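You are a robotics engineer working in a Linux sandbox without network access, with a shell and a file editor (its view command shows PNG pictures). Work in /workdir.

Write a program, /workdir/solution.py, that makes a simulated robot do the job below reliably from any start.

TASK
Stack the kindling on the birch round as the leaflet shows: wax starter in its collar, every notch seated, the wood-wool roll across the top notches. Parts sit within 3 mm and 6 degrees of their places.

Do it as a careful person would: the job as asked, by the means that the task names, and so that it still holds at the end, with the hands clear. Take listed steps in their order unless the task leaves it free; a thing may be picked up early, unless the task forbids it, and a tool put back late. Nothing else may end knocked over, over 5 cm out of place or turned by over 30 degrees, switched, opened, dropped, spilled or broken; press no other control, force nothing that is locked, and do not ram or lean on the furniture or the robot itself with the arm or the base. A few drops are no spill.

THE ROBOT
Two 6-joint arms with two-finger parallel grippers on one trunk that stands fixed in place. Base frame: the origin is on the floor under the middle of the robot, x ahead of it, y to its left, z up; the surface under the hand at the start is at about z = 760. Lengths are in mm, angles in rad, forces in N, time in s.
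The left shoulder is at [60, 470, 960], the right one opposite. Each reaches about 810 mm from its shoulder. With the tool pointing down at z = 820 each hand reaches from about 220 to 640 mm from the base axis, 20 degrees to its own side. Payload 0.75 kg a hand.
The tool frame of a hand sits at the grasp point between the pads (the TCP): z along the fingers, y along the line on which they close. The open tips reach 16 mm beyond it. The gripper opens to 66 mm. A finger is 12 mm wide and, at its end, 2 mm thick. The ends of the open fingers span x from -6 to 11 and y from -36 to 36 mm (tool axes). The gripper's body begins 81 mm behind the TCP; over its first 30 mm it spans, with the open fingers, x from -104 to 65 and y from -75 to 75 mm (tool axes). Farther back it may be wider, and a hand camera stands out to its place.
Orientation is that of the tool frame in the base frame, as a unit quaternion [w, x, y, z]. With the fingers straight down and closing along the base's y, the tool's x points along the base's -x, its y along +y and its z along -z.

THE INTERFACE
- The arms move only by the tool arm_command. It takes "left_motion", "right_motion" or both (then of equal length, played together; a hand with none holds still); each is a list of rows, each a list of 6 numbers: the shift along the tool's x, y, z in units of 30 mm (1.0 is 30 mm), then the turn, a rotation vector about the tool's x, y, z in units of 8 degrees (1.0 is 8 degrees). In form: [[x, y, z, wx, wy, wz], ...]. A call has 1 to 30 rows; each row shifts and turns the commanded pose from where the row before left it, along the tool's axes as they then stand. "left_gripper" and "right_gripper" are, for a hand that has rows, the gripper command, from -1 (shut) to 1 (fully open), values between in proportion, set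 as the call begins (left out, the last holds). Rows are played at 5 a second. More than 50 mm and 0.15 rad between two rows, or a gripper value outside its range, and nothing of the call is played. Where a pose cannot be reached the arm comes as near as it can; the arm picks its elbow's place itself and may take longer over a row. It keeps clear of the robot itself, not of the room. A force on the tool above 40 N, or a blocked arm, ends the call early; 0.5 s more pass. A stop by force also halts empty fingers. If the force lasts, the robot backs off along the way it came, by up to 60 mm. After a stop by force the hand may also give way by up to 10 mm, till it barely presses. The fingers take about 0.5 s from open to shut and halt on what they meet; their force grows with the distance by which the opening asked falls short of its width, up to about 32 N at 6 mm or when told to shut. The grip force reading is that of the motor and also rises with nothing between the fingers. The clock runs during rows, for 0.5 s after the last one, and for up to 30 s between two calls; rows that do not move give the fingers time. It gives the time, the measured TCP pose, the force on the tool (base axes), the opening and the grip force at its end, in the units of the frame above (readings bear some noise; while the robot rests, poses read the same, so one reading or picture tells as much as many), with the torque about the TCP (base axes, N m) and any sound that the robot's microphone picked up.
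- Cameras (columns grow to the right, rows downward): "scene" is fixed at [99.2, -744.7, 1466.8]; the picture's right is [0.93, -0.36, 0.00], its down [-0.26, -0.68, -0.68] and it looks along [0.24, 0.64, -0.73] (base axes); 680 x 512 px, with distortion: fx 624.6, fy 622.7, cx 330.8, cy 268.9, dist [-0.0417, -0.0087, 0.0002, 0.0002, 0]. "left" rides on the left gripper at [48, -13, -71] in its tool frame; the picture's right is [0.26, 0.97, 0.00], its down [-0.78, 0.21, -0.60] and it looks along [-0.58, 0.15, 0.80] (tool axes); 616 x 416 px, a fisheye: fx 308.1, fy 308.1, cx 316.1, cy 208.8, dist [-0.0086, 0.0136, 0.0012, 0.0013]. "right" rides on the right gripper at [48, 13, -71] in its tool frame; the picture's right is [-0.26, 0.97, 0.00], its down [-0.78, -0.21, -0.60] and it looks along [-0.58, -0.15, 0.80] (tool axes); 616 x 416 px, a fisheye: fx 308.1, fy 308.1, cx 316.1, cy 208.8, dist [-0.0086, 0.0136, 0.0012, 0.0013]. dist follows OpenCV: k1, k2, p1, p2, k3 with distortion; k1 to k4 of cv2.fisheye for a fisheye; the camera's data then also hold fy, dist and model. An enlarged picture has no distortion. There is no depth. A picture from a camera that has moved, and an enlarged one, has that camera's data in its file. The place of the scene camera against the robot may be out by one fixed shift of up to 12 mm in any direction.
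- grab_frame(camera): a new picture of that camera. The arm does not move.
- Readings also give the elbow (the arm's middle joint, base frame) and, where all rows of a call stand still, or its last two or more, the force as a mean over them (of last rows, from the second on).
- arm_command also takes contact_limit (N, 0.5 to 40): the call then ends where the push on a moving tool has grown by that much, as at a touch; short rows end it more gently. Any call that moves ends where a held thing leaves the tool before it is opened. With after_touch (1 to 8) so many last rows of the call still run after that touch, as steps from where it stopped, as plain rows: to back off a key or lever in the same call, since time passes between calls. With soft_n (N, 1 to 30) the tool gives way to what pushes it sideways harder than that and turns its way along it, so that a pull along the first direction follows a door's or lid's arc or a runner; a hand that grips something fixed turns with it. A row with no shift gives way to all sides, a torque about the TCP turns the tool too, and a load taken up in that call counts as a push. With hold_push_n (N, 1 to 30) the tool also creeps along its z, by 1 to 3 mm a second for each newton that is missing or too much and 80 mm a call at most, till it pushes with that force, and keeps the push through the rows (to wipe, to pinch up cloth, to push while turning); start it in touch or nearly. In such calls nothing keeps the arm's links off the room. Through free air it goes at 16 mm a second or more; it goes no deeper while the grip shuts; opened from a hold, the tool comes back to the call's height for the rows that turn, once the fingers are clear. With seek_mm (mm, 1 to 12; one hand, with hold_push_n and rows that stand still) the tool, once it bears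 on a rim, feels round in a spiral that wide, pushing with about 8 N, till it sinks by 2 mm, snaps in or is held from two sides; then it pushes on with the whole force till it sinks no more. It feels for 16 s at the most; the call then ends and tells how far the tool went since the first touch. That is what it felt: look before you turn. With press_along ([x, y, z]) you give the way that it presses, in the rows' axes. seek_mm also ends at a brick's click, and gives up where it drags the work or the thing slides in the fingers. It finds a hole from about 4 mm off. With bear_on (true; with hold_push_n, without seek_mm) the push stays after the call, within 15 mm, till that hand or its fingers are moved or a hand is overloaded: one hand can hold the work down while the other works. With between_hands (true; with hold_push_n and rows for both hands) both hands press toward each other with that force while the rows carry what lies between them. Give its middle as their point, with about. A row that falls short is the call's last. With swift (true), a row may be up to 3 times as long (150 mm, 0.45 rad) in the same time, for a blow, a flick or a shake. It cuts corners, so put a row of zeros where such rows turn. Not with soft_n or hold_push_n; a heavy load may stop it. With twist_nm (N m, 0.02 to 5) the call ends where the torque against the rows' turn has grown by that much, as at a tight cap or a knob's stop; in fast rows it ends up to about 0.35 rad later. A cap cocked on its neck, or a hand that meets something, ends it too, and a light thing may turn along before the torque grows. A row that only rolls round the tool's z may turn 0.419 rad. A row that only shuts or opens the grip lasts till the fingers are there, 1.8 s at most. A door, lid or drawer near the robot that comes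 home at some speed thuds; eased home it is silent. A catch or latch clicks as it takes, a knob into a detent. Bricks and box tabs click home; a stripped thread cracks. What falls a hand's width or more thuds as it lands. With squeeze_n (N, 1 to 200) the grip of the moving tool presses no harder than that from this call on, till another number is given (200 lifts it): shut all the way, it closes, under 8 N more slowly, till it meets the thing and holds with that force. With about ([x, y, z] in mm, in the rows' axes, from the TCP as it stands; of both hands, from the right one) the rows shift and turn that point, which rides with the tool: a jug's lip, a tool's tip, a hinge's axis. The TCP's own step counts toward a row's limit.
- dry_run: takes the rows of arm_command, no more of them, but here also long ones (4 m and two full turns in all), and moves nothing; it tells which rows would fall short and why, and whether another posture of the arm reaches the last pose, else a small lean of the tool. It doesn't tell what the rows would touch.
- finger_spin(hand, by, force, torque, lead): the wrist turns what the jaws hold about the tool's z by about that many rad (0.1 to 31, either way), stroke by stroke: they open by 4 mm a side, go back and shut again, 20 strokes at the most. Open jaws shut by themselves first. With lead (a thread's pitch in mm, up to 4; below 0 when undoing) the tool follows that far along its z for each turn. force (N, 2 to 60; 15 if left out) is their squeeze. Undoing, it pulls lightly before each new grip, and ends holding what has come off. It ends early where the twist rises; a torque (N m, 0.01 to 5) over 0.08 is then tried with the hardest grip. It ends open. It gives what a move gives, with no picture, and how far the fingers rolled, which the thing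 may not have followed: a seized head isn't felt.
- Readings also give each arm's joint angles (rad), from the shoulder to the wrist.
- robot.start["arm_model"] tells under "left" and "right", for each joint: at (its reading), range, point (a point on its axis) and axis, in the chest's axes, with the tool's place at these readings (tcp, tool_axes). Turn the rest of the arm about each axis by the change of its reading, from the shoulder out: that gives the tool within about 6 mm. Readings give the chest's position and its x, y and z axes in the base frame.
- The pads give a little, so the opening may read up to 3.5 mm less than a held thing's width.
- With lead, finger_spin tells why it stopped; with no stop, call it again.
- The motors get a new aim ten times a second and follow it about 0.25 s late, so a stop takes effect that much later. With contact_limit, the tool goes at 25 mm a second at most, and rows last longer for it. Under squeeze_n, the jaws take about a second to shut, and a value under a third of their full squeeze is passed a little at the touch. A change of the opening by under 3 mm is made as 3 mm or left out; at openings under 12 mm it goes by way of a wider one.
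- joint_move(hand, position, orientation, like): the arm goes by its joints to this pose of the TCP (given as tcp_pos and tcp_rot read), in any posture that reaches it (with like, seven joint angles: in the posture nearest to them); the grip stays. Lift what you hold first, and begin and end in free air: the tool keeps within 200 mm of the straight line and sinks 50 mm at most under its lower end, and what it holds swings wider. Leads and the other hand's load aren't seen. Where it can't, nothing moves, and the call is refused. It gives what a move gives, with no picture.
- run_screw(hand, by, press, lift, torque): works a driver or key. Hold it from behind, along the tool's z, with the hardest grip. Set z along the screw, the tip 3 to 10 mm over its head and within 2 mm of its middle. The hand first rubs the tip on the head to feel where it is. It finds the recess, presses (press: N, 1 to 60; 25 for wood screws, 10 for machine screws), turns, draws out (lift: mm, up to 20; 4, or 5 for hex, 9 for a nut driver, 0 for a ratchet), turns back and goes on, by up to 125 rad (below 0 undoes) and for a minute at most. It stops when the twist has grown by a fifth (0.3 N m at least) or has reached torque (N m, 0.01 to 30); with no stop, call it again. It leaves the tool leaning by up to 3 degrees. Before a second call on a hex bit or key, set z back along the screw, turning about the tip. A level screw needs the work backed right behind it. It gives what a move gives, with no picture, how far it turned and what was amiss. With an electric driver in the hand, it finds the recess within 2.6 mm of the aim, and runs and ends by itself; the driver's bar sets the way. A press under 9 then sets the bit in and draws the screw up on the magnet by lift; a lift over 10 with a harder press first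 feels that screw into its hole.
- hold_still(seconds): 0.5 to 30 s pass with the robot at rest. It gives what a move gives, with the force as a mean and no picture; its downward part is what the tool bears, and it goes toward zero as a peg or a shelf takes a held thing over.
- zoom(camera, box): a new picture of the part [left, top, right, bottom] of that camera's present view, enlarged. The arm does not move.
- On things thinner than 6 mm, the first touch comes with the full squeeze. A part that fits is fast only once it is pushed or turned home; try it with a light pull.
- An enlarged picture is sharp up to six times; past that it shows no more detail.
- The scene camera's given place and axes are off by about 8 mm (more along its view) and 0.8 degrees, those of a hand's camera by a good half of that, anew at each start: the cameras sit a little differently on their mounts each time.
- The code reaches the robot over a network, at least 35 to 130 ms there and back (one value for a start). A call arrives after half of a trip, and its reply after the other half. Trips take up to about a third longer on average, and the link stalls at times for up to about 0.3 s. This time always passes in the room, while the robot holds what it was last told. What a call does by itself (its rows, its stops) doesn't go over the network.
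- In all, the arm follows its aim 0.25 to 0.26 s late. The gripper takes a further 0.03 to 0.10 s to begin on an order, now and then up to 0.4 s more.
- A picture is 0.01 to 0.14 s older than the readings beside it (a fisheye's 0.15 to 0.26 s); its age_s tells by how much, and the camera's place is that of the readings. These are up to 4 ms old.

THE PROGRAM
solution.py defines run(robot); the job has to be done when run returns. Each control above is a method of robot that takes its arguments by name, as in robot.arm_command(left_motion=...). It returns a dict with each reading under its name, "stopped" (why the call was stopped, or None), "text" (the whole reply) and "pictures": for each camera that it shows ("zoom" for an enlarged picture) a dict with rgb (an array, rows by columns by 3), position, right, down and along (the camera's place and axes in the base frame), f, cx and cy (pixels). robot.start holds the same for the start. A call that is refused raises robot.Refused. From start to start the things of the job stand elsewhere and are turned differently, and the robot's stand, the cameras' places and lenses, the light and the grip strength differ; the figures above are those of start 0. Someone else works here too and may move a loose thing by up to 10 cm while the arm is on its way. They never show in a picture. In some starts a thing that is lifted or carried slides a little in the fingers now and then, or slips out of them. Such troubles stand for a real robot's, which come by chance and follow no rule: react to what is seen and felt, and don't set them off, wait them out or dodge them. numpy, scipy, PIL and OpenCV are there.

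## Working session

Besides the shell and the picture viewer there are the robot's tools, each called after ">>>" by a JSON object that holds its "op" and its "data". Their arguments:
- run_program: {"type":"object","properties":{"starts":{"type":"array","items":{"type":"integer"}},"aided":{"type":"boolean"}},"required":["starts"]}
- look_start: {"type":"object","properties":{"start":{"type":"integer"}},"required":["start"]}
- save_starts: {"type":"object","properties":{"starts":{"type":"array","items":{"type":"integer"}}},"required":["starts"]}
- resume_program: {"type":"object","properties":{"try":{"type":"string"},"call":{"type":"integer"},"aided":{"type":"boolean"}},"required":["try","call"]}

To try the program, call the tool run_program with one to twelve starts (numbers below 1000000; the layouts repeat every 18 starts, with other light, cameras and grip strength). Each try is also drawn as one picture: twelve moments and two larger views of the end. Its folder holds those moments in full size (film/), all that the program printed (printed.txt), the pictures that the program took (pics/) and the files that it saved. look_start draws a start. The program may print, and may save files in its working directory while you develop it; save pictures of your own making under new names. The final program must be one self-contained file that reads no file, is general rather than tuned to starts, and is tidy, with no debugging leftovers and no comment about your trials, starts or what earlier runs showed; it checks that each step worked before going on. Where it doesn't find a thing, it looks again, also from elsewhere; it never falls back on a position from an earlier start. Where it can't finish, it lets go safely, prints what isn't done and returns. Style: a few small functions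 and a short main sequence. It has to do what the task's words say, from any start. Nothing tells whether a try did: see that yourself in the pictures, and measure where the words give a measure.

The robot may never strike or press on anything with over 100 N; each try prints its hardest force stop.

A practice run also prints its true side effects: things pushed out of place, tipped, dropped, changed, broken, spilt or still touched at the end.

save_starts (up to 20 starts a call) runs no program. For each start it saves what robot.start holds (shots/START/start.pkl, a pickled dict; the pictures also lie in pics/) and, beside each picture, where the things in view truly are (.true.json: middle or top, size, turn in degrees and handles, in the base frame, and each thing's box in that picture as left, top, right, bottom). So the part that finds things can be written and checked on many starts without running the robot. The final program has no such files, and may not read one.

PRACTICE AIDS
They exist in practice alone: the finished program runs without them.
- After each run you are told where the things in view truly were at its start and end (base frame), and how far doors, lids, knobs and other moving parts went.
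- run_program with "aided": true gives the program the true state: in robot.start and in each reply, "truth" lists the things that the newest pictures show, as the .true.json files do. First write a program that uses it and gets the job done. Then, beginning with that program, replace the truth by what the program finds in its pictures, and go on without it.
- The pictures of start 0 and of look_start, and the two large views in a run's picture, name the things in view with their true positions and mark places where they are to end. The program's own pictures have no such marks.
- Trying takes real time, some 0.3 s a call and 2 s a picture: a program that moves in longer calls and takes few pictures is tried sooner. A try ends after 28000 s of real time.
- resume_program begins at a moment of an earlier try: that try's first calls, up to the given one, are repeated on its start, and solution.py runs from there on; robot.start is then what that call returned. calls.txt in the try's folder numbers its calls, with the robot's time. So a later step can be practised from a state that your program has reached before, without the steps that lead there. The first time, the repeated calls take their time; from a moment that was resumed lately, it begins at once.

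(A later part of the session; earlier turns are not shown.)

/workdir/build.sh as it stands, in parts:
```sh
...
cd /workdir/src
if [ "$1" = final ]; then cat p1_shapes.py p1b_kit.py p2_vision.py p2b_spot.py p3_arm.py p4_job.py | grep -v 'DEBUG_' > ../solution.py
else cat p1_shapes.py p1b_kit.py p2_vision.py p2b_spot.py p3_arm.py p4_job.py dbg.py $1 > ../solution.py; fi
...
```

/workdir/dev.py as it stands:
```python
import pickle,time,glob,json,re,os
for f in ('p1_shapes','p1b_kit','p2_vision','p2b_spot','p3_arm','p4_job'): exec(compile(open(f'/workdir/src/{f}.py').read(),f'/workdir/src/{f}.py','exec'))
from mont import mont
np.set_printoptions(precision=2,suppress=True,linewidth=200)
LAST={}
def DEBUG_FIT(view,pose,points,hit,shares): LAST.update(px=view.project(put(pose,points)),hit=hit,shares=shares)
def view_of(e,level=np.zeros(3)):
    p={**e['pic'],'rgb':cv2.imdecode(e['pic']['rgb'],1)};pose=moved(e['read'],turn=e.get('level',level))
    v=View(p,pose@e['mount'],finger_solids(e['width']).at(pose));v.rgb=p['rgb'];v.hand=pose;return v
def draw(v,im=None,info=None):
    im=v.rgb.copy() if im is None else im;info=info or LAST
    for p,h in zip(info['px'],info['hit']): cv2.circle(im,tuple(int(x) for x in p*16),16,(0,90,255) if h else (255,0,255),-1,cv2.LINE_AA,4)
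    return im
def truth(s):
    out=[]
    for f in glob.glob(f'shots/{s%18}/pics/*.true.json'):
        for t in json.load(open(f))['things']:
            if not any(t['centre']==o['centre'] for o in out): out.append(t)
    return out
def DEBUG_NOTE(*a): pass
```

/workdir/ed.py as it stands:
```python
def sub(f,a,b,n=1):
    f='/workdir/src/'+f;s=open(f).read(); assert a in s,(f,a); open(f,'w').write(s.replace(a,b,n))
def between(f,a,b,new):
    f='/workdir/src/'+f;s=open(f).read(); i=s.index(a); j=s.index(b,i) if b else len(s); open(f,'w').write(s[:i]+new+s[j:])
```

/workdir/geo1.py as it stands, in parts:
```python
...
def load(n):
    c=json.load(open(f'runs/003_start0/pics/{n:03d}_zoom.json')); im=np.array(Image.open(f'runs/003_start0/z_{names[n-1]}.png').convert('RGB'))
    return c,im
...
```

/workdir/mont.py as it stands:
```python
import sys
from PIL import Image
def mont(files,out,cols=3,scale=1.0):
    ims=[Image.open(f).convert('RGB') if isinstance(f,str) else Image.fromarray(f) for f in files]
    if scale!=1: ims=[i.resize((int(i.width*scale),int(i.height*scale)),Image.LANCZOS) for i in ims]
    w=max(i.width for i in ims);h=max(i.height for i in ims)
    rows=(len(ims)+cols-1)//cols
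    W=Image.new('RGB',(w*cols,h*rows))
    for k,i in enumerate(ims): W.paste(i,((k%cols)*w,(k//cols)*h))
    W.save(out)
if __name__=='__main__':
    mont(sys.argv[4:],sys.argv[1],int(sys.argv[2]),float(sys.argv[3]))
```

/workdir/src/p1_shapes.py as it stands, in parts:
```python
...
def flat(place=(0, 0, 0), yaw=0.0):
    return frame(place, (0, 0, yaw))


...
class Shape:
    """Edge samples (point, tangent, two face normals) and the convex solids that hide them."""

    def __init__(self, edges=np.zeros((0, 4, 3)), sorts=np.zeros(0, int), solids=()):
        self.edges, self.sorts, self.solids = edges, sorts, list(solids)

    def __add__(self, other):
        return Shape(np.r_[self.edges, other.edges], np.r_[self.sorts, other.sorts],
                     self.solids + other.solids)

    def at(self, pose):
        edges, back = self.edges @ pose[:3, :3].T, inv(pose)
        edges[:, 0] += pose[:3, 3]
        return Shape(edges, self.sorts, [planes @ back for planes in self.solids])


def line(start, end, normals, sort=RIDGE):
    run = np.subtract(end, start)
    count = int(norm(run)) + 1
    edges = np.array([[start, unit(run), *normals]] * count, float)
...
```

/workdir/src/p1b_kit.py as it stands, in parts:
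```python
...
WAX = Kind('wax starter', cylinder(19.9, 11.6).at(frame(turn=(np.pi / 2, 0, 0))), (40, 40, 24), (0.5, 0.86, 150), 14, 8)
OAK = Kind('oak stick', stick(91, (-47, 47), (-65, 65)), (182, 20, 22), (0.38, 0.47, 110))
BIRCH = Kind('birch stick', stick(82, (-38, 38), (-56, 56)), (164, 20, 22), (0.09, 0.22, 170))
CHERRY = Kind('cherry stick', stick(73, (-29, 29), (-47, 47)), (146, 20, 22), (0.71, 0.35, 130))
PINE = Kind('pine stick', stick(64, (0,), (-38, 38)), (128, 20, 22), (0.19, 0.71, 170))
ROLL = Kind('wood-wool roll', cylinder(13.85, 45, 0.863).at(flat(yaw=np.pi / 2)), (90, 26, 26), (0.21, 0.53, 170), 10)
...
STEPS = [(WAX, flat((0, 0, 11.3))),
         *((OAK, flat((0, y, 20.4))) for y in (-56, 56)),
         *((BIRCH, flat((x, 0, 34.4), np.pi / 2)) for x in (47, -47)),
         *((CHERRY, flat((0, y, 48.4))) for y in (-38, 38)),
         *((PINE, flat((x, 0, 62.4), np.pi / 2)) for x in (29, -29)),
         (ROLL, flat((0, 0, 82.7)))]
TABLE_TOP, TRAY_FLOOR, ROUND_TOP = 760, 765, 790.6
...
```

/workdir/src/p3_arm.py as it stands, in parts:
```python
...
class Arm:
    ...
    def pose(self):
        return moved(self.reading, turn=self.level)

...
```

```bash
cd /workdir && cat src/p4_job.py
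```

```text
# ---------------------------------------------------------------- finding things

FRONT, BACK = ([(x, y) for y in (480, 280, 80)] for x in (330, 430))


def faced(arm, kind, pose):
    """Of the poses that look alike, the one whose x points away from the arm's shoulder."""
    off = arm.heading(pose) - yaw_of(pose)
    return pose @ flat(yaw=off if kind is WAX else np.pi * np.round(off / np.pi))


def hold(kind, lean=0.0):
    """The hand's pose in the frame of the part that it holds."""
    return frame((0, 0, kind.pinch), (0, -lean, 0)) @ DOWN @ frame(-PAD)


def best_hold(arm, kind, pose):
    """The most upright hold with which the arm reaches the part, or None."""
    for lean in (0, 0.18, 0.36) if kind in (WAX, ROLL) else (0,):
        if arm.overreach(moved(faced(arm, kind, pose) @ hold(kind, lean), (0, 0, 50))) < 0:
            return hold(kind, lean)
    return None


def vantage(kind, pose, hand):
    """A pose of the hand from which its camera sees the whole thing."""
    return moved(pose @ frame((-5 - kind.size[0] / 4, 0, 0)) @ hand, (0, 0, 130 if kind is ROUND else 75))


def colour_share(view, kind, pose):
    """How much of the thing's top shows in its own colour."""
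    points = colour_points(kind)[0]
    seen = put(inv(view.camera) @ pose, np.c_[points, np.full(len(points), 0.4 * kind.size[2])])
    pixels = view.project(seen)
    shows = (pixels > 0).all(1) & (pixels < view.size).all(1) & ~blocked(seen, view.hidden.at(inv(view.camera)).solids)
    return np.mean(shows * likeness(view.sample(pixels[:, None])[:, 0], kind))


def recognise(arm, view, kind, shape, guesses):
    """The pose of a thing of this kind in the picture, or None."""
    for score, guess in guesses:
        sight = np.r_[0.04 * (inv(guess) @ view.camera)[:3, 3], 0, 0, 0]
        cov = spread((5, 2.5, 2), (arm.tilt_doubt, arm.tilt_doubt, 2.5)) + np.outer(sight, sight)
        pose, share = fit(view, shape, guess, cov)
        colour = colour_share(view, kind, pose)
        DEBUG_NOTE('recognise', kind.name, score, share, colour, pose)
        if share + 0.3 * min(colour, 0.5) > 0.8:
            return pose
    return None


def track(arm, view, shape, pose, shift, degrees):
    """A thing's pose in a new picture, after a move that is uncertain by so much."""
    found, share = fit(view, shape, pose, spread(shift, degrees, inv(pose) @ arm.pose) + spread(0.5, 0.2))
    DEBUG_NOTE('track', share, gap(pose, found))
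    return found if share > GOOD else None


# ---------------------------------------------------------------- the job

class Job:
    def __init__(self, robot):
        self.arms = [Arm(robot, 'left'), Arm(robot, 'right')]
        self.builder, self.base = self.arms[0], None        # the round's pose as the builder sees it
        self.sure = False                                   # whether the round is known to be there
        self.stack, self.top = ROUND.shape, DECK[2, 3] + 12
        self.drift = np.zeros(2)                            # how parts tend to land beside their aim
        self.hints = []                                     # (score, kind, pose), as seen from afar

    @property
    def clear(self):
        return self.top + 60

    def park(self, arm):
        home = flat((300, 0.9 * arm.shoulder[1], 990)) @ DOWN
        if norm(gap(arm.pose, home)[:3]) > 60:
            arm.travel(home, 960)

    def send(self, arm, goal):
        """Move one arm about, with the other out of its way."""
        self.park(self.arms[arm is self.arms[0]])
        arm.travel(goal, self.clear)

    def guesses(self, view, kind, height):
        """What looks like the thing in this view, leaving out what belongs to the stack."""
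        return [(score, pose) for score, pose in candidates(view, kind, height)
                if kind is ROUND or self.base is None or norm(gap(self.base, pose)[:2]) > 100]

    def survey(self, kinds, stations):
        self.hints = [hint for hint in self.hints if hint[1] not in kinds]
        for arm in self.arms:
            for x, y in stations:
                self.send(arm, flat((x, np.sign(arm.shoulder[1]) * y, 1000)) @ DOWN)
                view = arm.look(NARROW)
                for kind in kinds:
                    height = ROUND_TOP if kind is ROUND else TRAY_FLOOR + kind.size[2] / 2
                    self.hints += [(score, kind, pose) for score, pose in self.guesses(view, kind, height)]
        self.hints.sort(key=lambda hint: -hint[0])

    def expect(self, kind, pose):
        self.hints.insert(0, (np.inf, kind, pose))

    def forget(self, kind, pose):
        self.hints = [hint for hint in self.hints if hint[1] is not kind or norm(gap(hint[2], pose)[:2]) > 45]

    def arm_for(self, kind, pose):
        """The builder if it reaches the thing, else the other arm, and its hold."""
        nearer = min(self.arms, key=lambda arm: norm(pose[:3, 3] - arm.shoulder))
        for arm in (nearer,) if kind is ROUND else (self.builder, nearer):
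            hand = best_hold(arm, kind, pose)
            if hand is not None:
                return arm, hand
        return nearer, hold(kind)

    def inspect(self, kind, pose):
        """Look closely for a thing about here; gives the arm that looked, its hold and the thing's pose."""
        for _ in range(3):
            arm, hand = self.arm_for(kind, pose)
            self.send(arm, vantage(kind, faced(arm, kind, pose), hand))
            if arm.width < 60 and not arm.load:
                arm.grip(66)
            view = arm.look(NARROW)
            shape = self.stack if kind is ROUND else kind.shape
            found = recognise(arm, view, kind, shape, self.guesses(view, kind, pose[2, 3]))
            if found is None:
                return None
            found = arm.level_by(found)
            near, pose = norm(gap(pose, found)[:2]) < 30, found
            if near and self.arm_for(kind, pose)[0] is arm:
                break
        return arm, self.arm_for(kind, pose)[1], pose if kind is ROUND else faced(arm, kind, pose)

    def find(self, kind):
        """Look wherever something like the thing has shown, then look about afresh."""
        for stations in (None, FRONT, BACK):
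            if stations:
                self.survey([kind], stations)
            for _ in range(3):
                hint = next((pose for _, what, pose in self.hints if what is kind), None)
                if hint is not None:
                    self.forget(kind, hint)
                    if found := self.inspect(kind, hint):
                        self.forget(kind, found[2])
                        return found
        raise Mishap(f'no {kind.name} is to be found')

    def find_round(self):
        self.builder, _, pose = self.find(ROUND)
        turn = (0 if self.base is None else yaw_of(self.base)) - yaw_of(pose)
        self.base, self.sure = pose @ flat(yaw=np.pi * np.round(turn / np.pi)), True

    def pick(self, kind):
        arm, hand, pose = self.find(kind)
        self.expect(kind, pose)
        arm.grip(kind.size[1] + 22)
        arm.steer(moved(pose @ hand, (0, 0, 30)))
        pose = track(arm, arm.look(WIDE), kind.shape, pose, 2.5, 1)
        if pose is None:
            raise Mishap(f'the {kind.name} is no longer where it was')
        pose = arm.level_by(pose)
        arm.steer(moved(pose @ hand, (0, 0, 25)))
        arm.nudge(gap(arm.pose, pose @ hand)[2])
        DEBUG_NOTE('grasp error', gap(pose @ hand, arm.pose))
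        arm.grip(0, kind.squeeze)
        DEBUG_NOTE('after grip', gap(pose @ hand, arm.pose))
        arm.load, arm.held = kind, moved(inv(hand), gap(inv(hand), inv(arm.pose) @ pose)[:3] * (1, 0, 1))
        arm.nudge(45)
        DEBUG_NOTE('width', arm.width)
        if abs(arm.width - kind.size[1]) > 4.5:
            raise Mishap(f'the {kind.name} is not in the fingers')
        self.forget(kind, pose)

    def let_go(self, arm):
        kind, arm.load = arm.load, None
        arm.grip(kind.size[1] + 14)
        arm.nudge(50)

    def relay(self, arm):
        """Lay the part on the deck, where both arms reach it."""
        kind = arm.load
        spot = faced(arm, kind, DECK @ frame((0, 0, kind.size[2] / 2)))
        self.send(arm, moved(spot @ inv(arm.held), (0, 0, 45)))
        arm.look(WIDE)
        arm.steer(moved(spot @ inv(arm.held), (0, 0, 12)))
        arm.nudge(spot[2, 3] - 2 - (arm.pose @ arm.held)[2, 3])
        DEBUG_NOTE('deck', (arm.pose @ arm.held)[:3, 3])
        self.expect(kind, spot)
        self.let_go(arm)

    def sight(self, shift, degrees):
        """Measure the held part and the stack in one picture."""
        arm = self.builder
        view = arm.look(WIDE)
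        base = track(arm, view, self.stack, self.base, shift, degrees)
        if base is None:
            self.sure = False
            self.expect(ROUND, self.base)
            raise Mishap('the round is no longer where it was')
        self.base = arm.level_by(base)

    def seat(self, kind, seat):
        """Line the held part up over its seat, press it in and let go."""
        arm = self.builder
        seat = inv(self.base) @ faced(arm, kind, self.base @ seat)

        def above(lift):
            return self.base @ frame((*-self.drift, lift)) @ seat @ inv(arm.held)

        def misfit(goal):
            """How far the part's ends lie beside and above where the goal would have them."""
            ends = np.outer((-1, 1), (0.35 * kind.size[0], 0, 0))
            off = put(inv(self.base) @ arm.pose @ arm.held, ends) - put(inv(self.base) @ goal @ arm.held, ends)
            DEBUG_NOTE('misfit', off.ravel())
            return off

        self.send(arm, above(55))
        self.sight(3.5, 1.5)
        for attempt in range(6):
            arm.steer(above(11))
            self.sight(1.2, 0.5)
            for _ in range(6):
                if abs(misfit(above(0))[:, :2]).max() < 0.8:
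                    break
                arm.steer(above(11))
            arm.nudge(-misfit(above(0))[:, 2].max() - (1 if kind is ROLL else 2.5))
            self.sight(0.8, 0.4)
            off = misfit(self.base @ seat @ inv(arm.held))
            self.drift = (self.drift + 0.3 * off.mean(0)[:2]).clip(-1, 1)
            DEBUG_NOTE('landed', attempt, off.ravel(), self.drift)
            if abs(off[:, :2]).max() < 1.3 + 0.15 * attempt and off[:, 2].max() < 2:
                self.let_go(arm)
                return seat
            arm.nudge(25)
        raise Mishap(f'the {kind.name} does not go into its seat')

    def check(self, kind, seat):
        """See that the part has stayed in its seat, and count it to the stack."""
        arm = self.builder
        view = arm.look(WIDE)
        fingers = view.hidden
        view.hidden = fingers + kind.shape.at(self.base @ seat)
        base = track(arm, view, self.stack, self.base, 1.5, 0.6)
        if base is None:
            raise Mishap('the stack does not look as it should')
        view.hidden = fingers + self.stack.at(base)
        pose, share = fit(view, kind.shape, base @ seat, spread(1.5, 1.5))
        off = twist(inv(base @ seat) @ pose)
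        DEBUG_NOTE('check', kind.name, share, off)
        if share < GOOD or norm(off[:3]) > 2.5:
            raise Mishap(f'the {kind.name} has not stayed in its seat')
        self.stack += kind.shape.at(seat @ flat((*off[:2], 0), off[5]))
        self.base = arm.level_by(base)
        self.top = max(self.top, (self.base @ seat)[2, 3] + kind.size[2] / 2)

    def add(self, kind, seat):
        """One step of the leaflet, taken up again after a mishap from where things then are."""
        mishaps = 0
        while True:
            carrier = next((arm for arm in self.arms if arm.load), None)
            try:
                if not self.sure:
                    self.find_round()
                elif carrier is None:
                    self.pick(kind)
                elif carrier is not self.builder:
                    self.relay(carrier)
                else:
                    return self.check(kind, self.seat(kind, seat))
            except Mishap as mishap:
                DEBUG_NOTE('MISHAP', mishap)
                mishaps += 1
                if mishaps > 3:
                    raise
                for arm in self.arms:
                    if arm.load and abs(arm.width - kind.size[1]) > 4.5:
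                        arm.load = None
                        self.expect(kind, flat((*arm.pose[:2, 3], TRAY_FLOOR + kind.size[2] / 2), arm.heading(arm.pose)))


def run(robot):
    job = Job(robot)
    try:
        for arm in job.arms:
            job.park(arm)
        job.survey([ROUND, WAX, OAK, BIRCH, CHERRY, PINE, ROLL], FRONT)
        for kind, seat in STEPS:
            DEBUG_NOTE('STEP', kind.name)
            job.add(kind, seat)
    except Mishap as mishap:
        print(f'Not finished: {mishap}.')
    for arm in job.arms:
        job.park(arm)
```

```bash
cd /workdir && ls runs | tail -12 && cat hist.py push.py && grep -E "STEP|MISHAP|landed|check" runs/014_start0/notes.txt | cut -c1-150
```

```text
013_start0
013_start11
013_start2
013_start4
013_start5
013_start6
014_start0
014_start10
014_start11
014_start14
014_start15
014_start7
import pickle,sys,numpy as np
SE={'wax':[(0,0)],'oak':[(0,56),(0,-56)],'birch':[(47,0),(-47,0)],'cherry':[(0,38),(0,-38)],'pine':[(29,0),(-29,0)],'wood-wool':[(0,0)]}
def offs(T):
    R=[t for t in T if t['name']=='birch round']
    if not R: return None
    R=R[0];a=np.radians((R['yaw']+90+90)%180-90);M=np.array([[np.cos(a),np.sin(a)],[-np.sin(a),np.cos(a)]]);out=[]
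    for k,seats in SE.items():
        for s in seats:
            for t in T:
                if t is not R and k in t['name'] and 'tray' not in t['name'] and t['centre'][2]>795:
                    d=M@(np.array(t['centre'][:2])-R['centre'][:2])-s
                    if np.hypot(*d)<9: out.append(f"{k[0]}({d[0]:.0f},{d[1]:.0f},{t['centre'][2]:.0f})")
    return str(R['centre'][:2])+' '+' '.join(out)
if __name__=='__main__':
    L=pickle.load(open(f'runs/{sys.argv[1]}/log.pkl','rb'));last=None
    for i,e in enumerate(L):
        if e['truth'] and (len(sys.argv)<3 or i>=int(sys.argv[2])):
            s=offs(e['truth'])
            if s and s!=last: print(i,s);last=s
from dev import *
import sys
for run in sys.argv[1:]:
    L=pickle.load(open(f'runs/{run}/log.pkl','rb'));N=open(f'runs/{run}/notes.txt').read().split('\n')
    P=[int(n.split()[2][1:]) for n in N if ' check ' in n];tot=np.zeros((3,2));out=[]
    def st(e): return {(t['name'],i):np.array(t['centre']) for i,t in enumerate(e['truth']) if 'stick' in t['name'] and 805<t['centre'][2]<856 and t['centre'][0]>250}
    def mv(a,b):
        A,B=list(st(a).values()),list(st(b).values());d=[min((q-p for q in B),key=norm) for p in A] if B else [];d=[x[:2] for x in d if norm(x)<4 and abs(x[2])<1]
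        return np.mean(d,0) if d else np.zeros(2)
    for p in P:
        e=L[p];h=np.arctan2(e['read'][1,3]-(470 if e['side']=='left' else -470),e['read'][0,3]-60);R=flat(yaw=-h)[:2,:2]
        m=np.array([mv(L[p-3],L[p-2]),mv(L[p-2],L[p-1]),mv(L[p-1],L[p])]);tot+=m
        out.append(R@(e['read'][:2,3]-L[p-1]['read'][:2,3]))
    print(run,e['side'],'stack moved: hover',tot[0].round(1),'contact',tot[1].round(1),'release',tot[2].round(1),'retreat rad/tan',np.mean(out,0).round(1),np.abs(out).max(0).round(1))
t34 c15 p5 STEP wax starter
t58 c32 p11 landed 0 [1.5 0.7 -0.5 1.4 0.8 1.2] [0.4 0.2]
t65 c38 p13 landed 1 [-0.7 -0.9 0.7 -0.7 -1.0 0.4] [0.2 -0.1]
t68 c41 p14 check wax starter 0.88 [-1.6 0.2 -0.1 0.1 0.2 -0.0]
t68 c41 p14 STEP oak stick
t122 c74 p22 landed 0 [0.3 0.6 -0.1 0.2 0.6 0.3] [0.3 0.1]
t125 c77 p23 check oak stick 0.95 [0.2 0.7 -0.0 -0.2 -0.4 -0.1]
t125 c77 p23 STEP oak stick
t156 c97 p28 landed 0 [0.6 -0.2 0.0 0.6 0.6 0.4] [0.5 0.2]
t159 c100 p29 check oak stick 0.97 [0.7 -0.3 0.6 -0.3 0.7 0.0]
t159 c100 p29 STEP birch stick
t186 c117 p34 landed 0 [0.7 0.5 0.3 0.2 0.5 0.2] [0.6 0.3]
t188 c120 p35 check birch stick 0.98 [0.6 -0.9 -0.2 -3.7 -0.1 0.5]
t188 c120 p35 STEP birch stick
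t251 c158 p43 landed 0 [1.0 0.2 -0.7 0.4 0.2 0.5] [0.8 0.4]
t254 c161 p44 check birch stick 0.97 [0.4 -0.9 -0.0 -2.6 0.6 0.1]
t254 c161 p44 STEP cherry stick
t313 c197 p52 landed 0 [0.3 -0.4 -0.2 0.3 -0.0 -1.9] [0.9 0.3]
t316 c200 p53 check cherry stick 0.92 [0.3 0.1 0.5 -0.5 0.7 -0.1]
t316 c200 p53 STEP cherry stick
t341 c218 p58 landed 0 [0.2 -0.1 -0.5 0.2 -0.4 -0.9] [1.0 0.3]
t344 c221 p59 check cherry stick 0.99 [0.1 -0.1 -1.3 -1.3 0.6 0.0]
t344 c221 p59 STEP pine stick
t407 c259 p67 landed 0 [0.7 -0.7 -0.0 0.3 -0.7 0.3] [1.0 0.1]
t410 c262 p68 check pine stick 0.95 [-0.3 -0.5 -0.8 0.6 1.2 0.1]
t410 c262 p68 STEP pine stick
t445 c284 p73 landed 0 [-0.4 -0.4 1.1 0.2 -0.4 -0.6] [1.0 -0.1]
t448 c287 p74 check pine stick 0.95 [-0.2 -0.3 0.3 0.9 1.2 -0.6]
t448 c287 p74 STEP wood-wool roll
t478 c306 p79 landed 0 [-0.8 -0.9 0.4 -0.8 -0.9 0.5] [0.7 -0.3]
t480 c309 p80 check wood-wool roll 0.96 [-1.1 -0.0 -1.7 -0.0 0.8 -0.1]
```

```bash
cd /workdir && python hist.py 014_start0 2>&1 | tail -50 | cut -c1-220; cat tr.py
```

```text
0 [388.0, -73.0] 
9 [388.0, -73.0] w(3,3,856)
10 [388.0, -73.0] w(1,0,813)
11 [388.0, -72.0] w(1,0,803)
12 [387.0, -75.0] w(1,3,814)
13 [387.0, -75.0] w(-1,-1,803)
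14 [387.0, -75.0] w(-1,-1,802)
20 [387.0, -75.0] w(-1,-1,802) o(2,-0,874)
21 [387.0, -75.0] w(-1,-1,802) o(-0,1,824)
22 [387.0, -75.0] w(-1,-1,802) o(1,1,811)
27 [387.0, -75.0] w(-1,-1,802) o(-4,-2,819) o(1,1,811)
28 [387.0, -75.0] w(-1,-1,802) o(0,0,811) o(1,1,811)
29 [387.0, -75.0] w(-1,-1,802) o(0,-1,811) o(1,1,811)
32 [387.0, -75.0] w(-1,-1,802) o(0,-1,811) o(1,1,811) b(-3,-2,878)
33 [387.0, -75.0] w(-1,-1,802) o(0,-1,811) o(1,1,811) b(-3,-2,836)
34 [387.0, -75.0] w(-1,-1,802) o(0,-1,811) o(1,1,811) b(1,0,825)
42 [387.0, -75.0] w(-1,-1,802) o(0,-1,811) o(1,1,811) b(1,0,825) b(-2,-3,839)
43 [387.0, -75.0] w(-1,-1,802) o(0,-1,811) o(1,-1,811) b(1,0,825) b(1,-2,825)
44 [387.0, -75.0] w(-1,-1,802) o(0,-1,811) o(1,-1,811) b(1,0,825) b(1,-1,825)
50 [387.0, -75.0] w(-1,-1,802) o(0,-1,811) o(1,-1,811) b(1,0,825) b(1,-1,825) c(-0,-2,894)
51 [387.0, -75.0] w(-1,-1,802) o(0,-1,811) o(1,-1,811) b(1,0,825) b(1,-1,825) c(-2,-1,854)
52 [387.0, -75.0] w(-1,-1,802) o(0,-1,811) o(1,-1,811) b(0,-1,825) b(0,-2,825) c(-0,-2,839)
57 [387.0, -75.0] w(-1,-1,802) o(0,-1,811) o(1,-1,811) b(0,-1,825) b(0,-2,825) c(-6,-4,854) c(-0,-2,839)
58 [387.0, -75.0] w(-1,-1,802) o(0,-1,811) o(1,-1,811) b(0,-1,825) b(0,-2,825) c(-1,-2,840) c(-0,-2,839)
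59 [387.0, -75.0] w(-1,-1,802) o(0,-1,811) o(1,-1,811) b(0,-1,825) b(0,-2,825) c(-1,-2,839) c(-0,-2,839)
65 [387.0, -75.0] w(-1,-1,802) o(0,-1,811) o(1,-1,811) b(0,-1,825) b(0,-2,825) c(-1,-2,839) c(-0,-2,839) p(0,-3,909)
66 [387.0, -75.0] w(-1,-1,802) o(0,-1,811) o(1,-1,811) b(0,-1,825) b(0,-2,825) c(-1,-2,839) c(-0,-2,839) p(-4,-1,870)
67 [387.0, -75.0] w(-1,-1,802) o(0,-1,811) o(1,-1,811) b(0,-2,825) b(0,-2,825) c(-1,-2,839) c(-0,-2,839) p(-2,-3,855)
68 [387.0, -75.0] w(-1,-1,802) o(0,-1,811) o(1,-1,811) b(0,-2,825) b(0,-2,825) c(-1,-2,839) c(-0,-2,839) p(-1,-3,853)
72 [387.0, -75.0] w(-1,-1,802) o(0,-1,811) o(1,-1,811) b(0,-2,825) b(0,-2,825) c(-1,-2,839) c(-0,-2,839) p(-1,-3,853) p(-6,-6,863)
73 [387.0, -75.0] w(-1,-1,802) o(0,-1,811) o(1,-1,811) b(0,-2,825) b(0,-2,825) c(-1,-2,839) c(-0,-2,839) p(-1,-3,853) p(-1,-3,853)
77 [387.0, -75.0] w(-1,-1,802) o(0,-1,811) o(1,-1,811) b(0,-2,825) b(0,-2,825) c(-1,-2,839) c(-0,-2,839) p(-1,-3,853) p(-1,-3,853) w(-4,-7,925)
78 [387.0, -75.0] w(-1,-1,802) o(0,-1,811) o(1,-1,811) b(0,-2,825) b(0,-2,825) c(-1,-2,839) c(-0,-2,839) p(-1,-3,853) p(-1,-3,853) w(-4,-5,885)
79 [387.0, -75.0] w(-1,-1,802) o(0,-1,811) o(1,-1,811) b(0,-2,825) b(0,-2,825) c(-1,-2,839) c(-0,-2,839) p(-1,-3,853) p(-1,-3,853) w(-3,-3,875)
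80 [387.0, -75.0] w(-1,-1,802) o(0,-1,811) o(1,-1,811) b(0,-2,825) b(0,-2,825) c(-1,-2,839) c(-0,-2,839) p(-1,-3,853) p(-1,-3,853) w(-2,-3,873)
import pickle,sys
L=pickle.load(open(f'runs/{sys.argv[1]}/log.pkl','rb'))
for i in eval(sys.argv[3]):
    print(i,L[i]['side'],L[i]['width'],L[i]['read'][:3,3].round(),[(t['centre'],t['yaw'],t['tilt']) for t in L[i]['truth'] or [] if sys.argv[2] in t['name'] and 'tray' not in t['name']])
```

```bash
cd /workdir && cat dev.py bias.py show.py && sed -n 1,12p runs/014_start0/notes.txt | cut -c1-160 && grep -n "p4[1-4] " runs/014_start0/notes.txt | cut -c1-160
```

```text
import pickle,time,glob,json,re,os
for f in ('p1_shapes','p1b_kit','p2_vision','p2b_spot','p3_arm','p4_job'): exec(compile(open(f'/workdir/src/{f}.py').read(),f'/workdir/src/{f}.py','exec'))
from mont import mont
np.set_printoptions(precision=2,suppress=True,linewidth=200)
LAST={}
def DEBUG_FIT(view,pose,points,hit,shares): LAST.update(px=view.project(put(pose,points)),hit=hit,shares=shares)
def view_of(e,level=np.zeros(3)):
    p={**e['pic'],'rgb':cv2.imdecode(e['pic']['rgb'],1)};pose=moved(e['read'],turn=e.get('level',level))
    v=View(p,pose@e['mount'],finger_solids(e['width']).at(pose));v.rgb=p['rgb'];v.hand=pose;return v
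def draw(v,im=None,info=None):
    im=v.rgb.copy() if im is None else im;info=info or LAST
    for p,h in zip(info['px'],info['hit']): cv2.circle(im,tuple(int(x) for x in p*16),16,(0,90,255) if h else (255,0,255),-1,cv2.LINE_AA,4)
    return im
def truth(s):
    out=[]
    for f in glob.glob(f'shots/{s%18}/pics/*.true.json'):
        for t in json.load(open(f))['things']:
            if not any(t['centre']==o['centre'] for o in out): out.append(t)
    return out
def DEBUG_NOTE(*a): pass
from dev import *
import sys
NM={WAX:'wax',OAK:'oak',BIRCH:'birch stick',CHERRY:'cherry',PINE:'pine',ROLL:'roll'}
def trueoff(T,j,sign):
    R=[t for t in T if t['name']=='birch round'][0];a=np.radians((R['yaw']+180)%180-90);B=flat((*R['centre'][:2],ROUND_TOP),a);k,s=STEPS[j]
    c=[(inv(B)@np.r_[t['centre'],1])[:3]-s[:3,3] for t in T if NM[k] in t['name']];return min(c,key=norm)
A=[]
for run in sys.argv[1:]:
    L=pickle.load(open(f'runs/{run}/log.pkl','rb'));N=open(f'runs/{run}/notes.txt').read().split('\n')
    P=[int(n.split()[2][1:]) for n in N if ' check ' in n]
    if len(P)!=10: continue
    rows=[]
    for j,p in enumerate(P):
        k,s=STEPS[j];e,c=L[p],L[p-1]
        m=lambda part,base:(inv(base)@part)[:3,3]-s[:3,3]
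        try: rows.append(np.r_[m(c['fits'][0]['pose'],c['fits'][-1]['pose'])[:2],trueoff(c['truth'],j,1)[:2],m(e['fits'][-1]['pose'],e['fits'][0]['pose'])[:2],trueoff(e['truth'],j,1)[:2],trueoff(L[P[-1]]['truth'],j,1)[:2]])
        except Exception as x: rows.append(np.full(10,np.nan))
    A.append(np.array(rows)*np.tile([1,1 if e['side']=='left' else -1],5))
A=np.array(A);print(len(A),'runs; columns: contact meas, contact true, check meas, check true, final true (x, y*side)')
for j in range(10): print(STEPS[j][0].name[:6].ljust(6),np.nanmean(A[:,j],0).round(1),'sd',np.nanstd(A[:,j],0).round(1)[[0,1,8,9]])
import sys,pickle,cv2,numpy as np
from mont import mont
def pics(run,idx,fits=True):
    L=pickle.load(open(f'runs/{run}/log.pkl','rb'));out=[]
    for i in idx:
        e=L[i];im=cv2.imdecode(e['pic']['rgb'],1)
        for f in e.get('fits',[]) if fits else []:
            for p,h in zip(f['px'],f['hit']): cv2.circle(im,tuple(int(x) for x in p*16),16,(0,90,255) if h else (255,0,255),-1,cv2.LINE_AA,4)
        cv2.putText(im,f'{run} p{i%len(L)} {e["side"]} z{e["read"][2,3]:.0f}',(5,608),0,.6,(0,255,255),2);out.append(im)
    return out
if __name__=='__main__':
    a=sys.argv[1:];fits='-n' not in a;a=[x for x in a if x!='-n']
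    mont(sum([pics(r,eval(i),fits) for r,i in zip(a[::2],a[1::2])],[]),'pics/m1.png',3)
t34 c15 p5 STEP wax starter
t37 c17 p6 recognise birch round 1.11 0.90 0.80 [393 -62 790 yaw -0 tilt 2.7]
t42 c19 p7 recognise wax starter 1.42 0.89 0.84 [330 110 776 yaw 0 tilt 0.7]
t45 c22 p8 track 0.94 [0.8 -0.7 -1.8 0.0 -0.2 0.1]
t48 c24 p8 grasp error [1.0 2.0 1.1 0.5 0.1 -0.2]
t50 c25 p8 after grip [0.9 -0.3 -3.7 -0.0 0.2 0.0]
t51 c26 p8 width 38.90
t55 c28 p9 held 0.89 [-3.3 -0.2 -1.9 0.0 1.9 0.1]
t55 c28 p9 track 0.84 [-0.6 -4.8 3.0 -0.7 0.2 0.1]
t57 c30 p10 held 0.91 [0.0 -0.1 0.6 0.4 -3.1 -0.1]
t57 c30 p10 track 0.88 [0.3 -0.1 0.0 -0.2 0.2 -0.0]
t57 c30 p10 misfit [0.7 0.0 11.2 0.6 0.1 12.9]
108:t239 c150 p41 held 0.96 [-0.2 -0.1 -1.7 -0.2 -1.0 0.2]
109:t239 c150 p41 track 0.89 [-0.0 6.0 -1.0 0.0 -1.0 0.1]
110:t242 c152 p42 held 0.97 [-0.0 -0.0 -0.0 0.0 0.0 0.0]
111:t242 c152 p42 track 0.85 [0.0 -1.1 -1.9 -0.5 0.6 0.0]
112:t242 c152 p42 misfit [-1.5 -1.1 15.9 -0.9 -1.1 16.3]
113:t244 c153 p42 misfit [0.6 1.9 11.3 0.3 1.9 11.6]
114:t246 c154 p42 misfit [1.1 -0.9 11.1 1.4 -0.9 11.4]
115:t248 c155 p42 misfit [-1.9 -0.4 12.0 -1.5 -0.4 11.7]
116:t250 c156 p42 misfit [0.5 -0.6 10.8 -0.2 -0.6 11.1]
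117:t250 c156 p42 misfit [0.5 -0.6 10.8 -0.2 -0.6 11.1]
118:t251 c158 p43 held 0.93 [-0.0 -0.5 0.3 2.9 -0.4 -0.1]
119:t251 c158 p43 track 0.71 [0.9 -0.4 1.6 -0.1 -0.0 0.2]
120:t251 c158 p43 misfit [1.0 0.2 -0.7 0.4 0.2 0.5]
121:t251 c158 p43 landed 0 [1.0 0.2 -0.7 0.4 0.2 0.5] [0.8 0.4]
122:t254 c161 p44 track 0.73 [-0.2 0.9 1.4 1.1 -0.4 0.0]
123:t254 c161 p44 check birch stick 0.97 [0.4 -0.9 -0.0 -2.6 0.6 0.1]
124:t254 c161 p44 STEP cherry stick
```

```bash
cd /workdir && OMP_NUM_THREADS=1 python show.py 014_start0 "[42,43,66,78]" && ls pics | head
```

```text
m1.png
m2.png
scenes0.png
scenes1.png
scenes2.png
```

View /workdir/pics/m1.png

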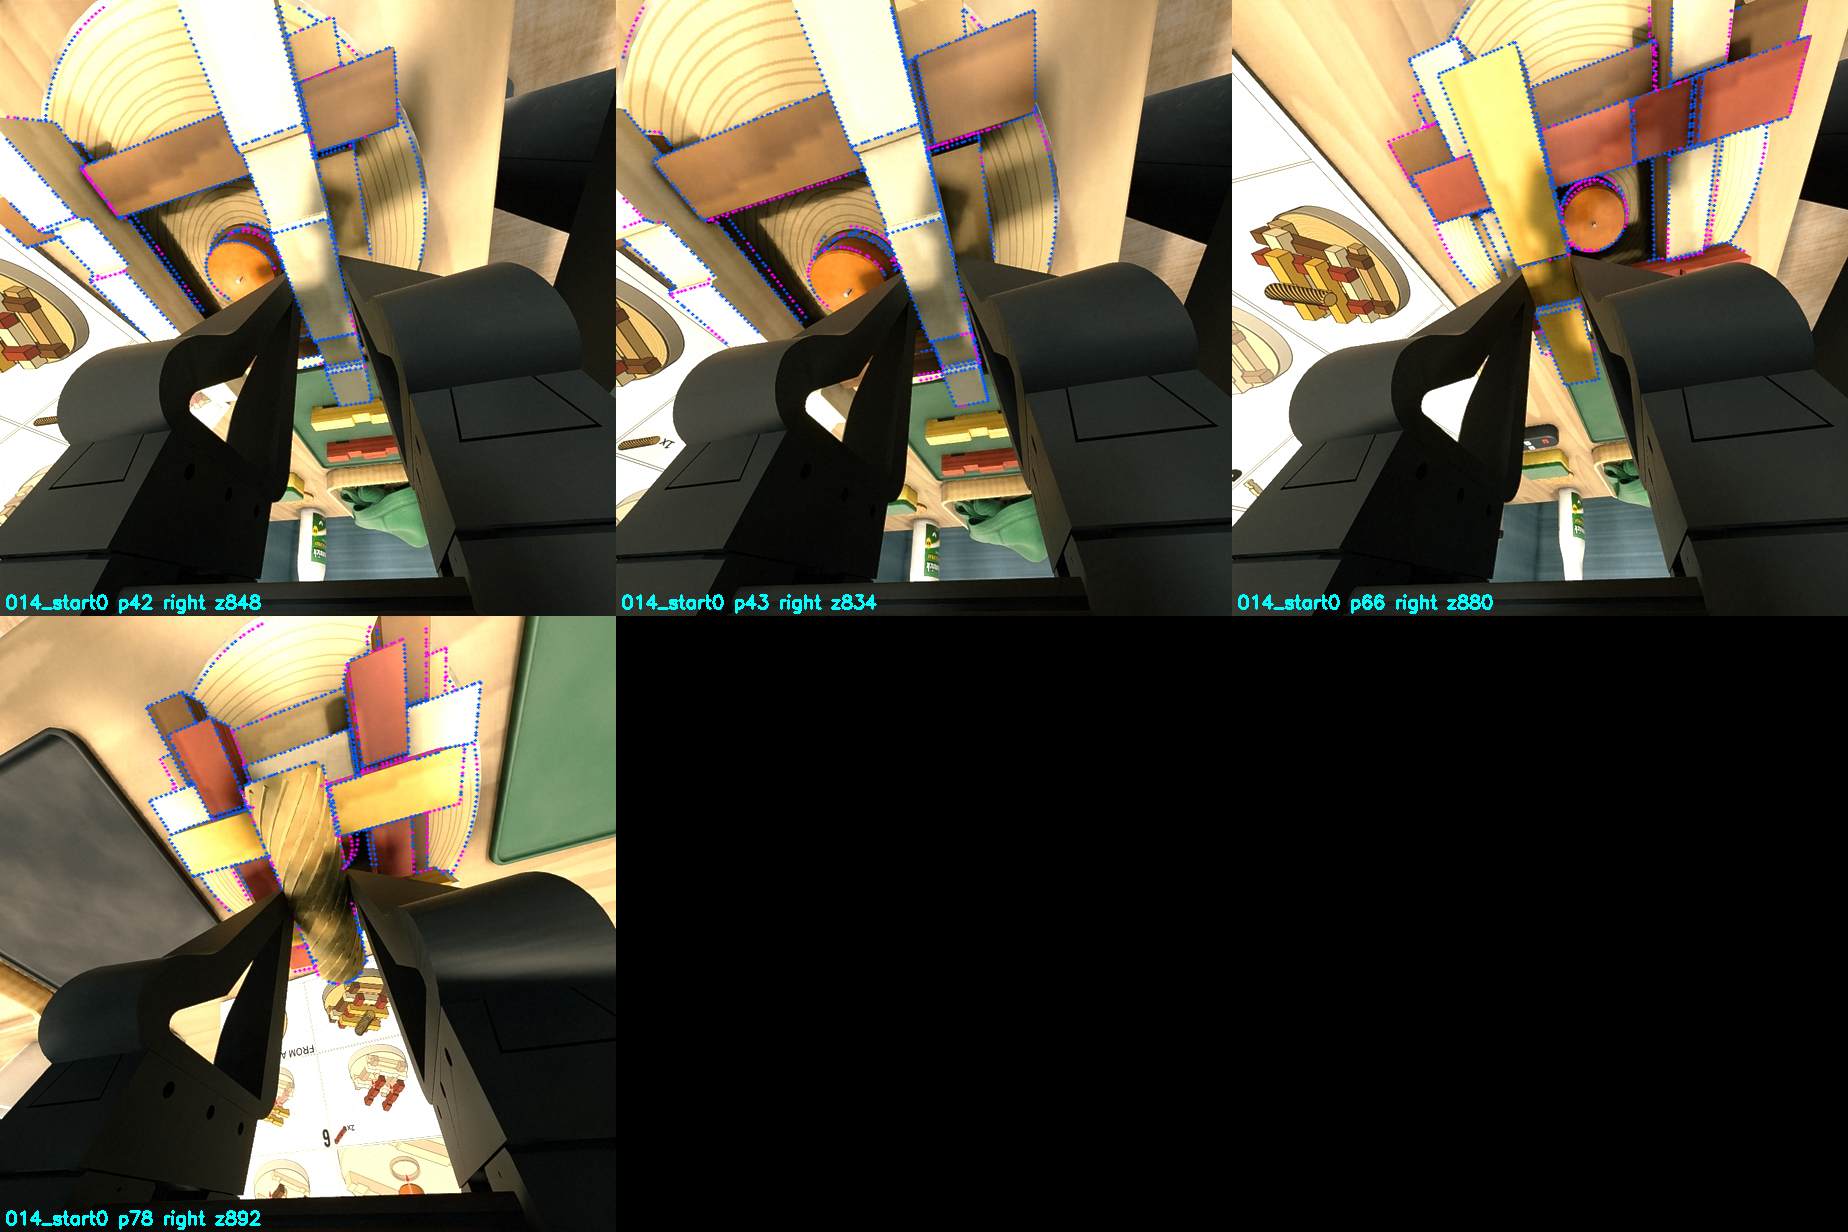

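```bash
cd /workdir && cat > ed_a.py <<'EOF'
from ed import *
sub('p1_shapes.py','''    """Edge samples (point, tangent, two face normals) and the convex solids that hide them."""

    def __init__(self, edges=np.zeros((0, 4, 3)), sorts=np.zeros(0, int), solids=()):
        self.edges, self.sorts, self.solids = edges, sorts, list(solids)

    def __add__(self, other):
        return Shape(np.r_[self.edges, other.edges], np.r_[self.sorts, other.sorts],
                     self.solids + other.solids)

    def at(self, pose):
        edges, back = self.edges @ pose[:3, :3].T, inv(pose)
        edges[:, 0] += pose[:3, 3]
        return Shape(edges, self.sorts, [planes @ back for planes in self.solids])
''','''    """Edge samples (point, tangent, two face normals) and the convex solids that hide them.

    In a stack, `parts` tells to which loose part each sample belongs; 0 is the fixed one.
    """

    def __init__(self, edges=np.zeros((0, 4, 3)), sorts=np.zeros(0, int), solids=(), parts=0):
        self.edges, self.sorts, self.solids = edges, sorts, list(solids)
        self.parts = np.broadcast_to(parts, len(sorts))

    def __add__(self, other):
        return Shape(np.r_[self.edges, other.edges], np.r_[self.sorts, other.sorts],
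                     self.solids + other.solids, np.r_[self.parts, other.parts])

    def at(self, pose, part=0):
        edges, back = self.edges @ pose[:3, :3].T, inv(pose)
        edges[:, 0] += pose[:3, 3]
        return Shape(edges, self.sorts, [planes @ back for planes in self.solids], self.parts + part)
''')
EOF
python ed_a.py && cat > t20.py <<'EOF'
from dev import *
import sys
from scipy.linalg import block_diag
NM={WAX:'wax',OAK:'oak',BIRCH:'birch stick',CHERRY:'cherry',PINE:'pine',ROLL:'roll'}
def trueoff(T,j):
    R=[t for t in T if t['name']=='birch round'][0];a=np.radians((R['yaw']+180)%180-90);B=flat((*R['centre'][:2],ROUND_TOP),a);k,s=STEPS[j]
    c=[(inv(B)@np.r_[t['centre'],1])[:3]-s[:3,3] for t in T if NM[k] in t['name']];o=min(c,key=lambda d:norm(d[:2])) if c else np.full(3,np.nan)
    return o if norm(o[:2])<12 else np.full(3,np.nan)
def episodes(run):
    """(picture index, step, phase)"""
    N=open(f'runs/{run}/notes.txt').read().split('\n');j=-1;out={}
    for n in N:
        w=n.split()
        if len(w)<4: continue
        p=int(w[2][1:])
        if w[3]=='STEP': j+=1
        if w[3]=='misfit' and p not in out: out[p]=(j,'hover')
        if w[3]=='landed': out[p]=(j,'contact')
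        if w[3]=='check': out[p]=(j,'check')
    return out
if __name__=='__main__':
    D=[]
    for run in sys.argv[1:]:
        L=pickle.load(open(f'runs/{run}/log.pkl','rb'));E=episodes(run);seq=[]
        for p,(j,ph) in sorted(E.items()):
            e=L[p]
            try: tr=np.array([trueoff(e['truth'],k) for k in range(j+1)])
            except Exception: continue
            f=e['fits'];base,part=(f[0]['pose'],f[-1]['pose']) if ph=='check' else (f[-1]['pose'],f[-2]['pose'])
            seq.append(dict(run=run,p=p,j=j,ph=ph,tr=tr,base=base,part=part,e={k:e[k] for k in e if k not in('truth','fits')}))
        D.append(seq);print(run,len(seq))
    pickle.dump(D,open('stackset.pkl','wb'))
EOF
OMP_NUM_THREADS=1 python t20.py 013_start{2,4,5,6} 014_start{0,10,11,14,15,7}; ls runs | head -50 | tr '\n' ' '
```

```text
013_start2 30
013_start4 30
013_start5 30
013_start6 30
014_start0 32
014_start10 36
014_start11 32
014_start14 34
014_start15 34
014_start7 30
002_start1 003_start0 004_start0 005_start0 005_start13 006_start0 006_start4 007_start0 007_start13 008_start0 008_start4 009_start0 009_start4 010_start0 010_start13 011_start0 011_start1 011_start13 011_start3 012_start0 012_start1 013_start0 013_start11 013_start2 013_start4 013_start5 013_start6 014_start0 014_start10 014_start11 014_start14 014_start15 014_start7 
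```

```bash
cd /workdir && ls -la stackset.pkl t20.py && grep -n "parts" src/p1_shapes.py && grep -n "parts" src/p2_vision.py
```

```text
-rw-r--r-- 1 agent agent 175282447 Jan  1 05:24 stackset.pkl
-rw-r--r-- 1 agent agent      1568 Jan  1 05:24 t20.py
73:    In a stack, `parts` tells to which loose part each sample belongs; 0 is the fixed one.
76:    def __init__(self, edges=np.zeros((0, 4, 3)), sorts=np.zeros(0, int), solids=(), parts=0):
78:        self.parts = np.broadcast_to(parts, len(sorts))
82:                     self.solids + other.solids, np.r_[self.parts, other.parts])
87:        return Shape(edges, self.sorts, [planes @ back for planes in self.solids], self.parts + part)
```

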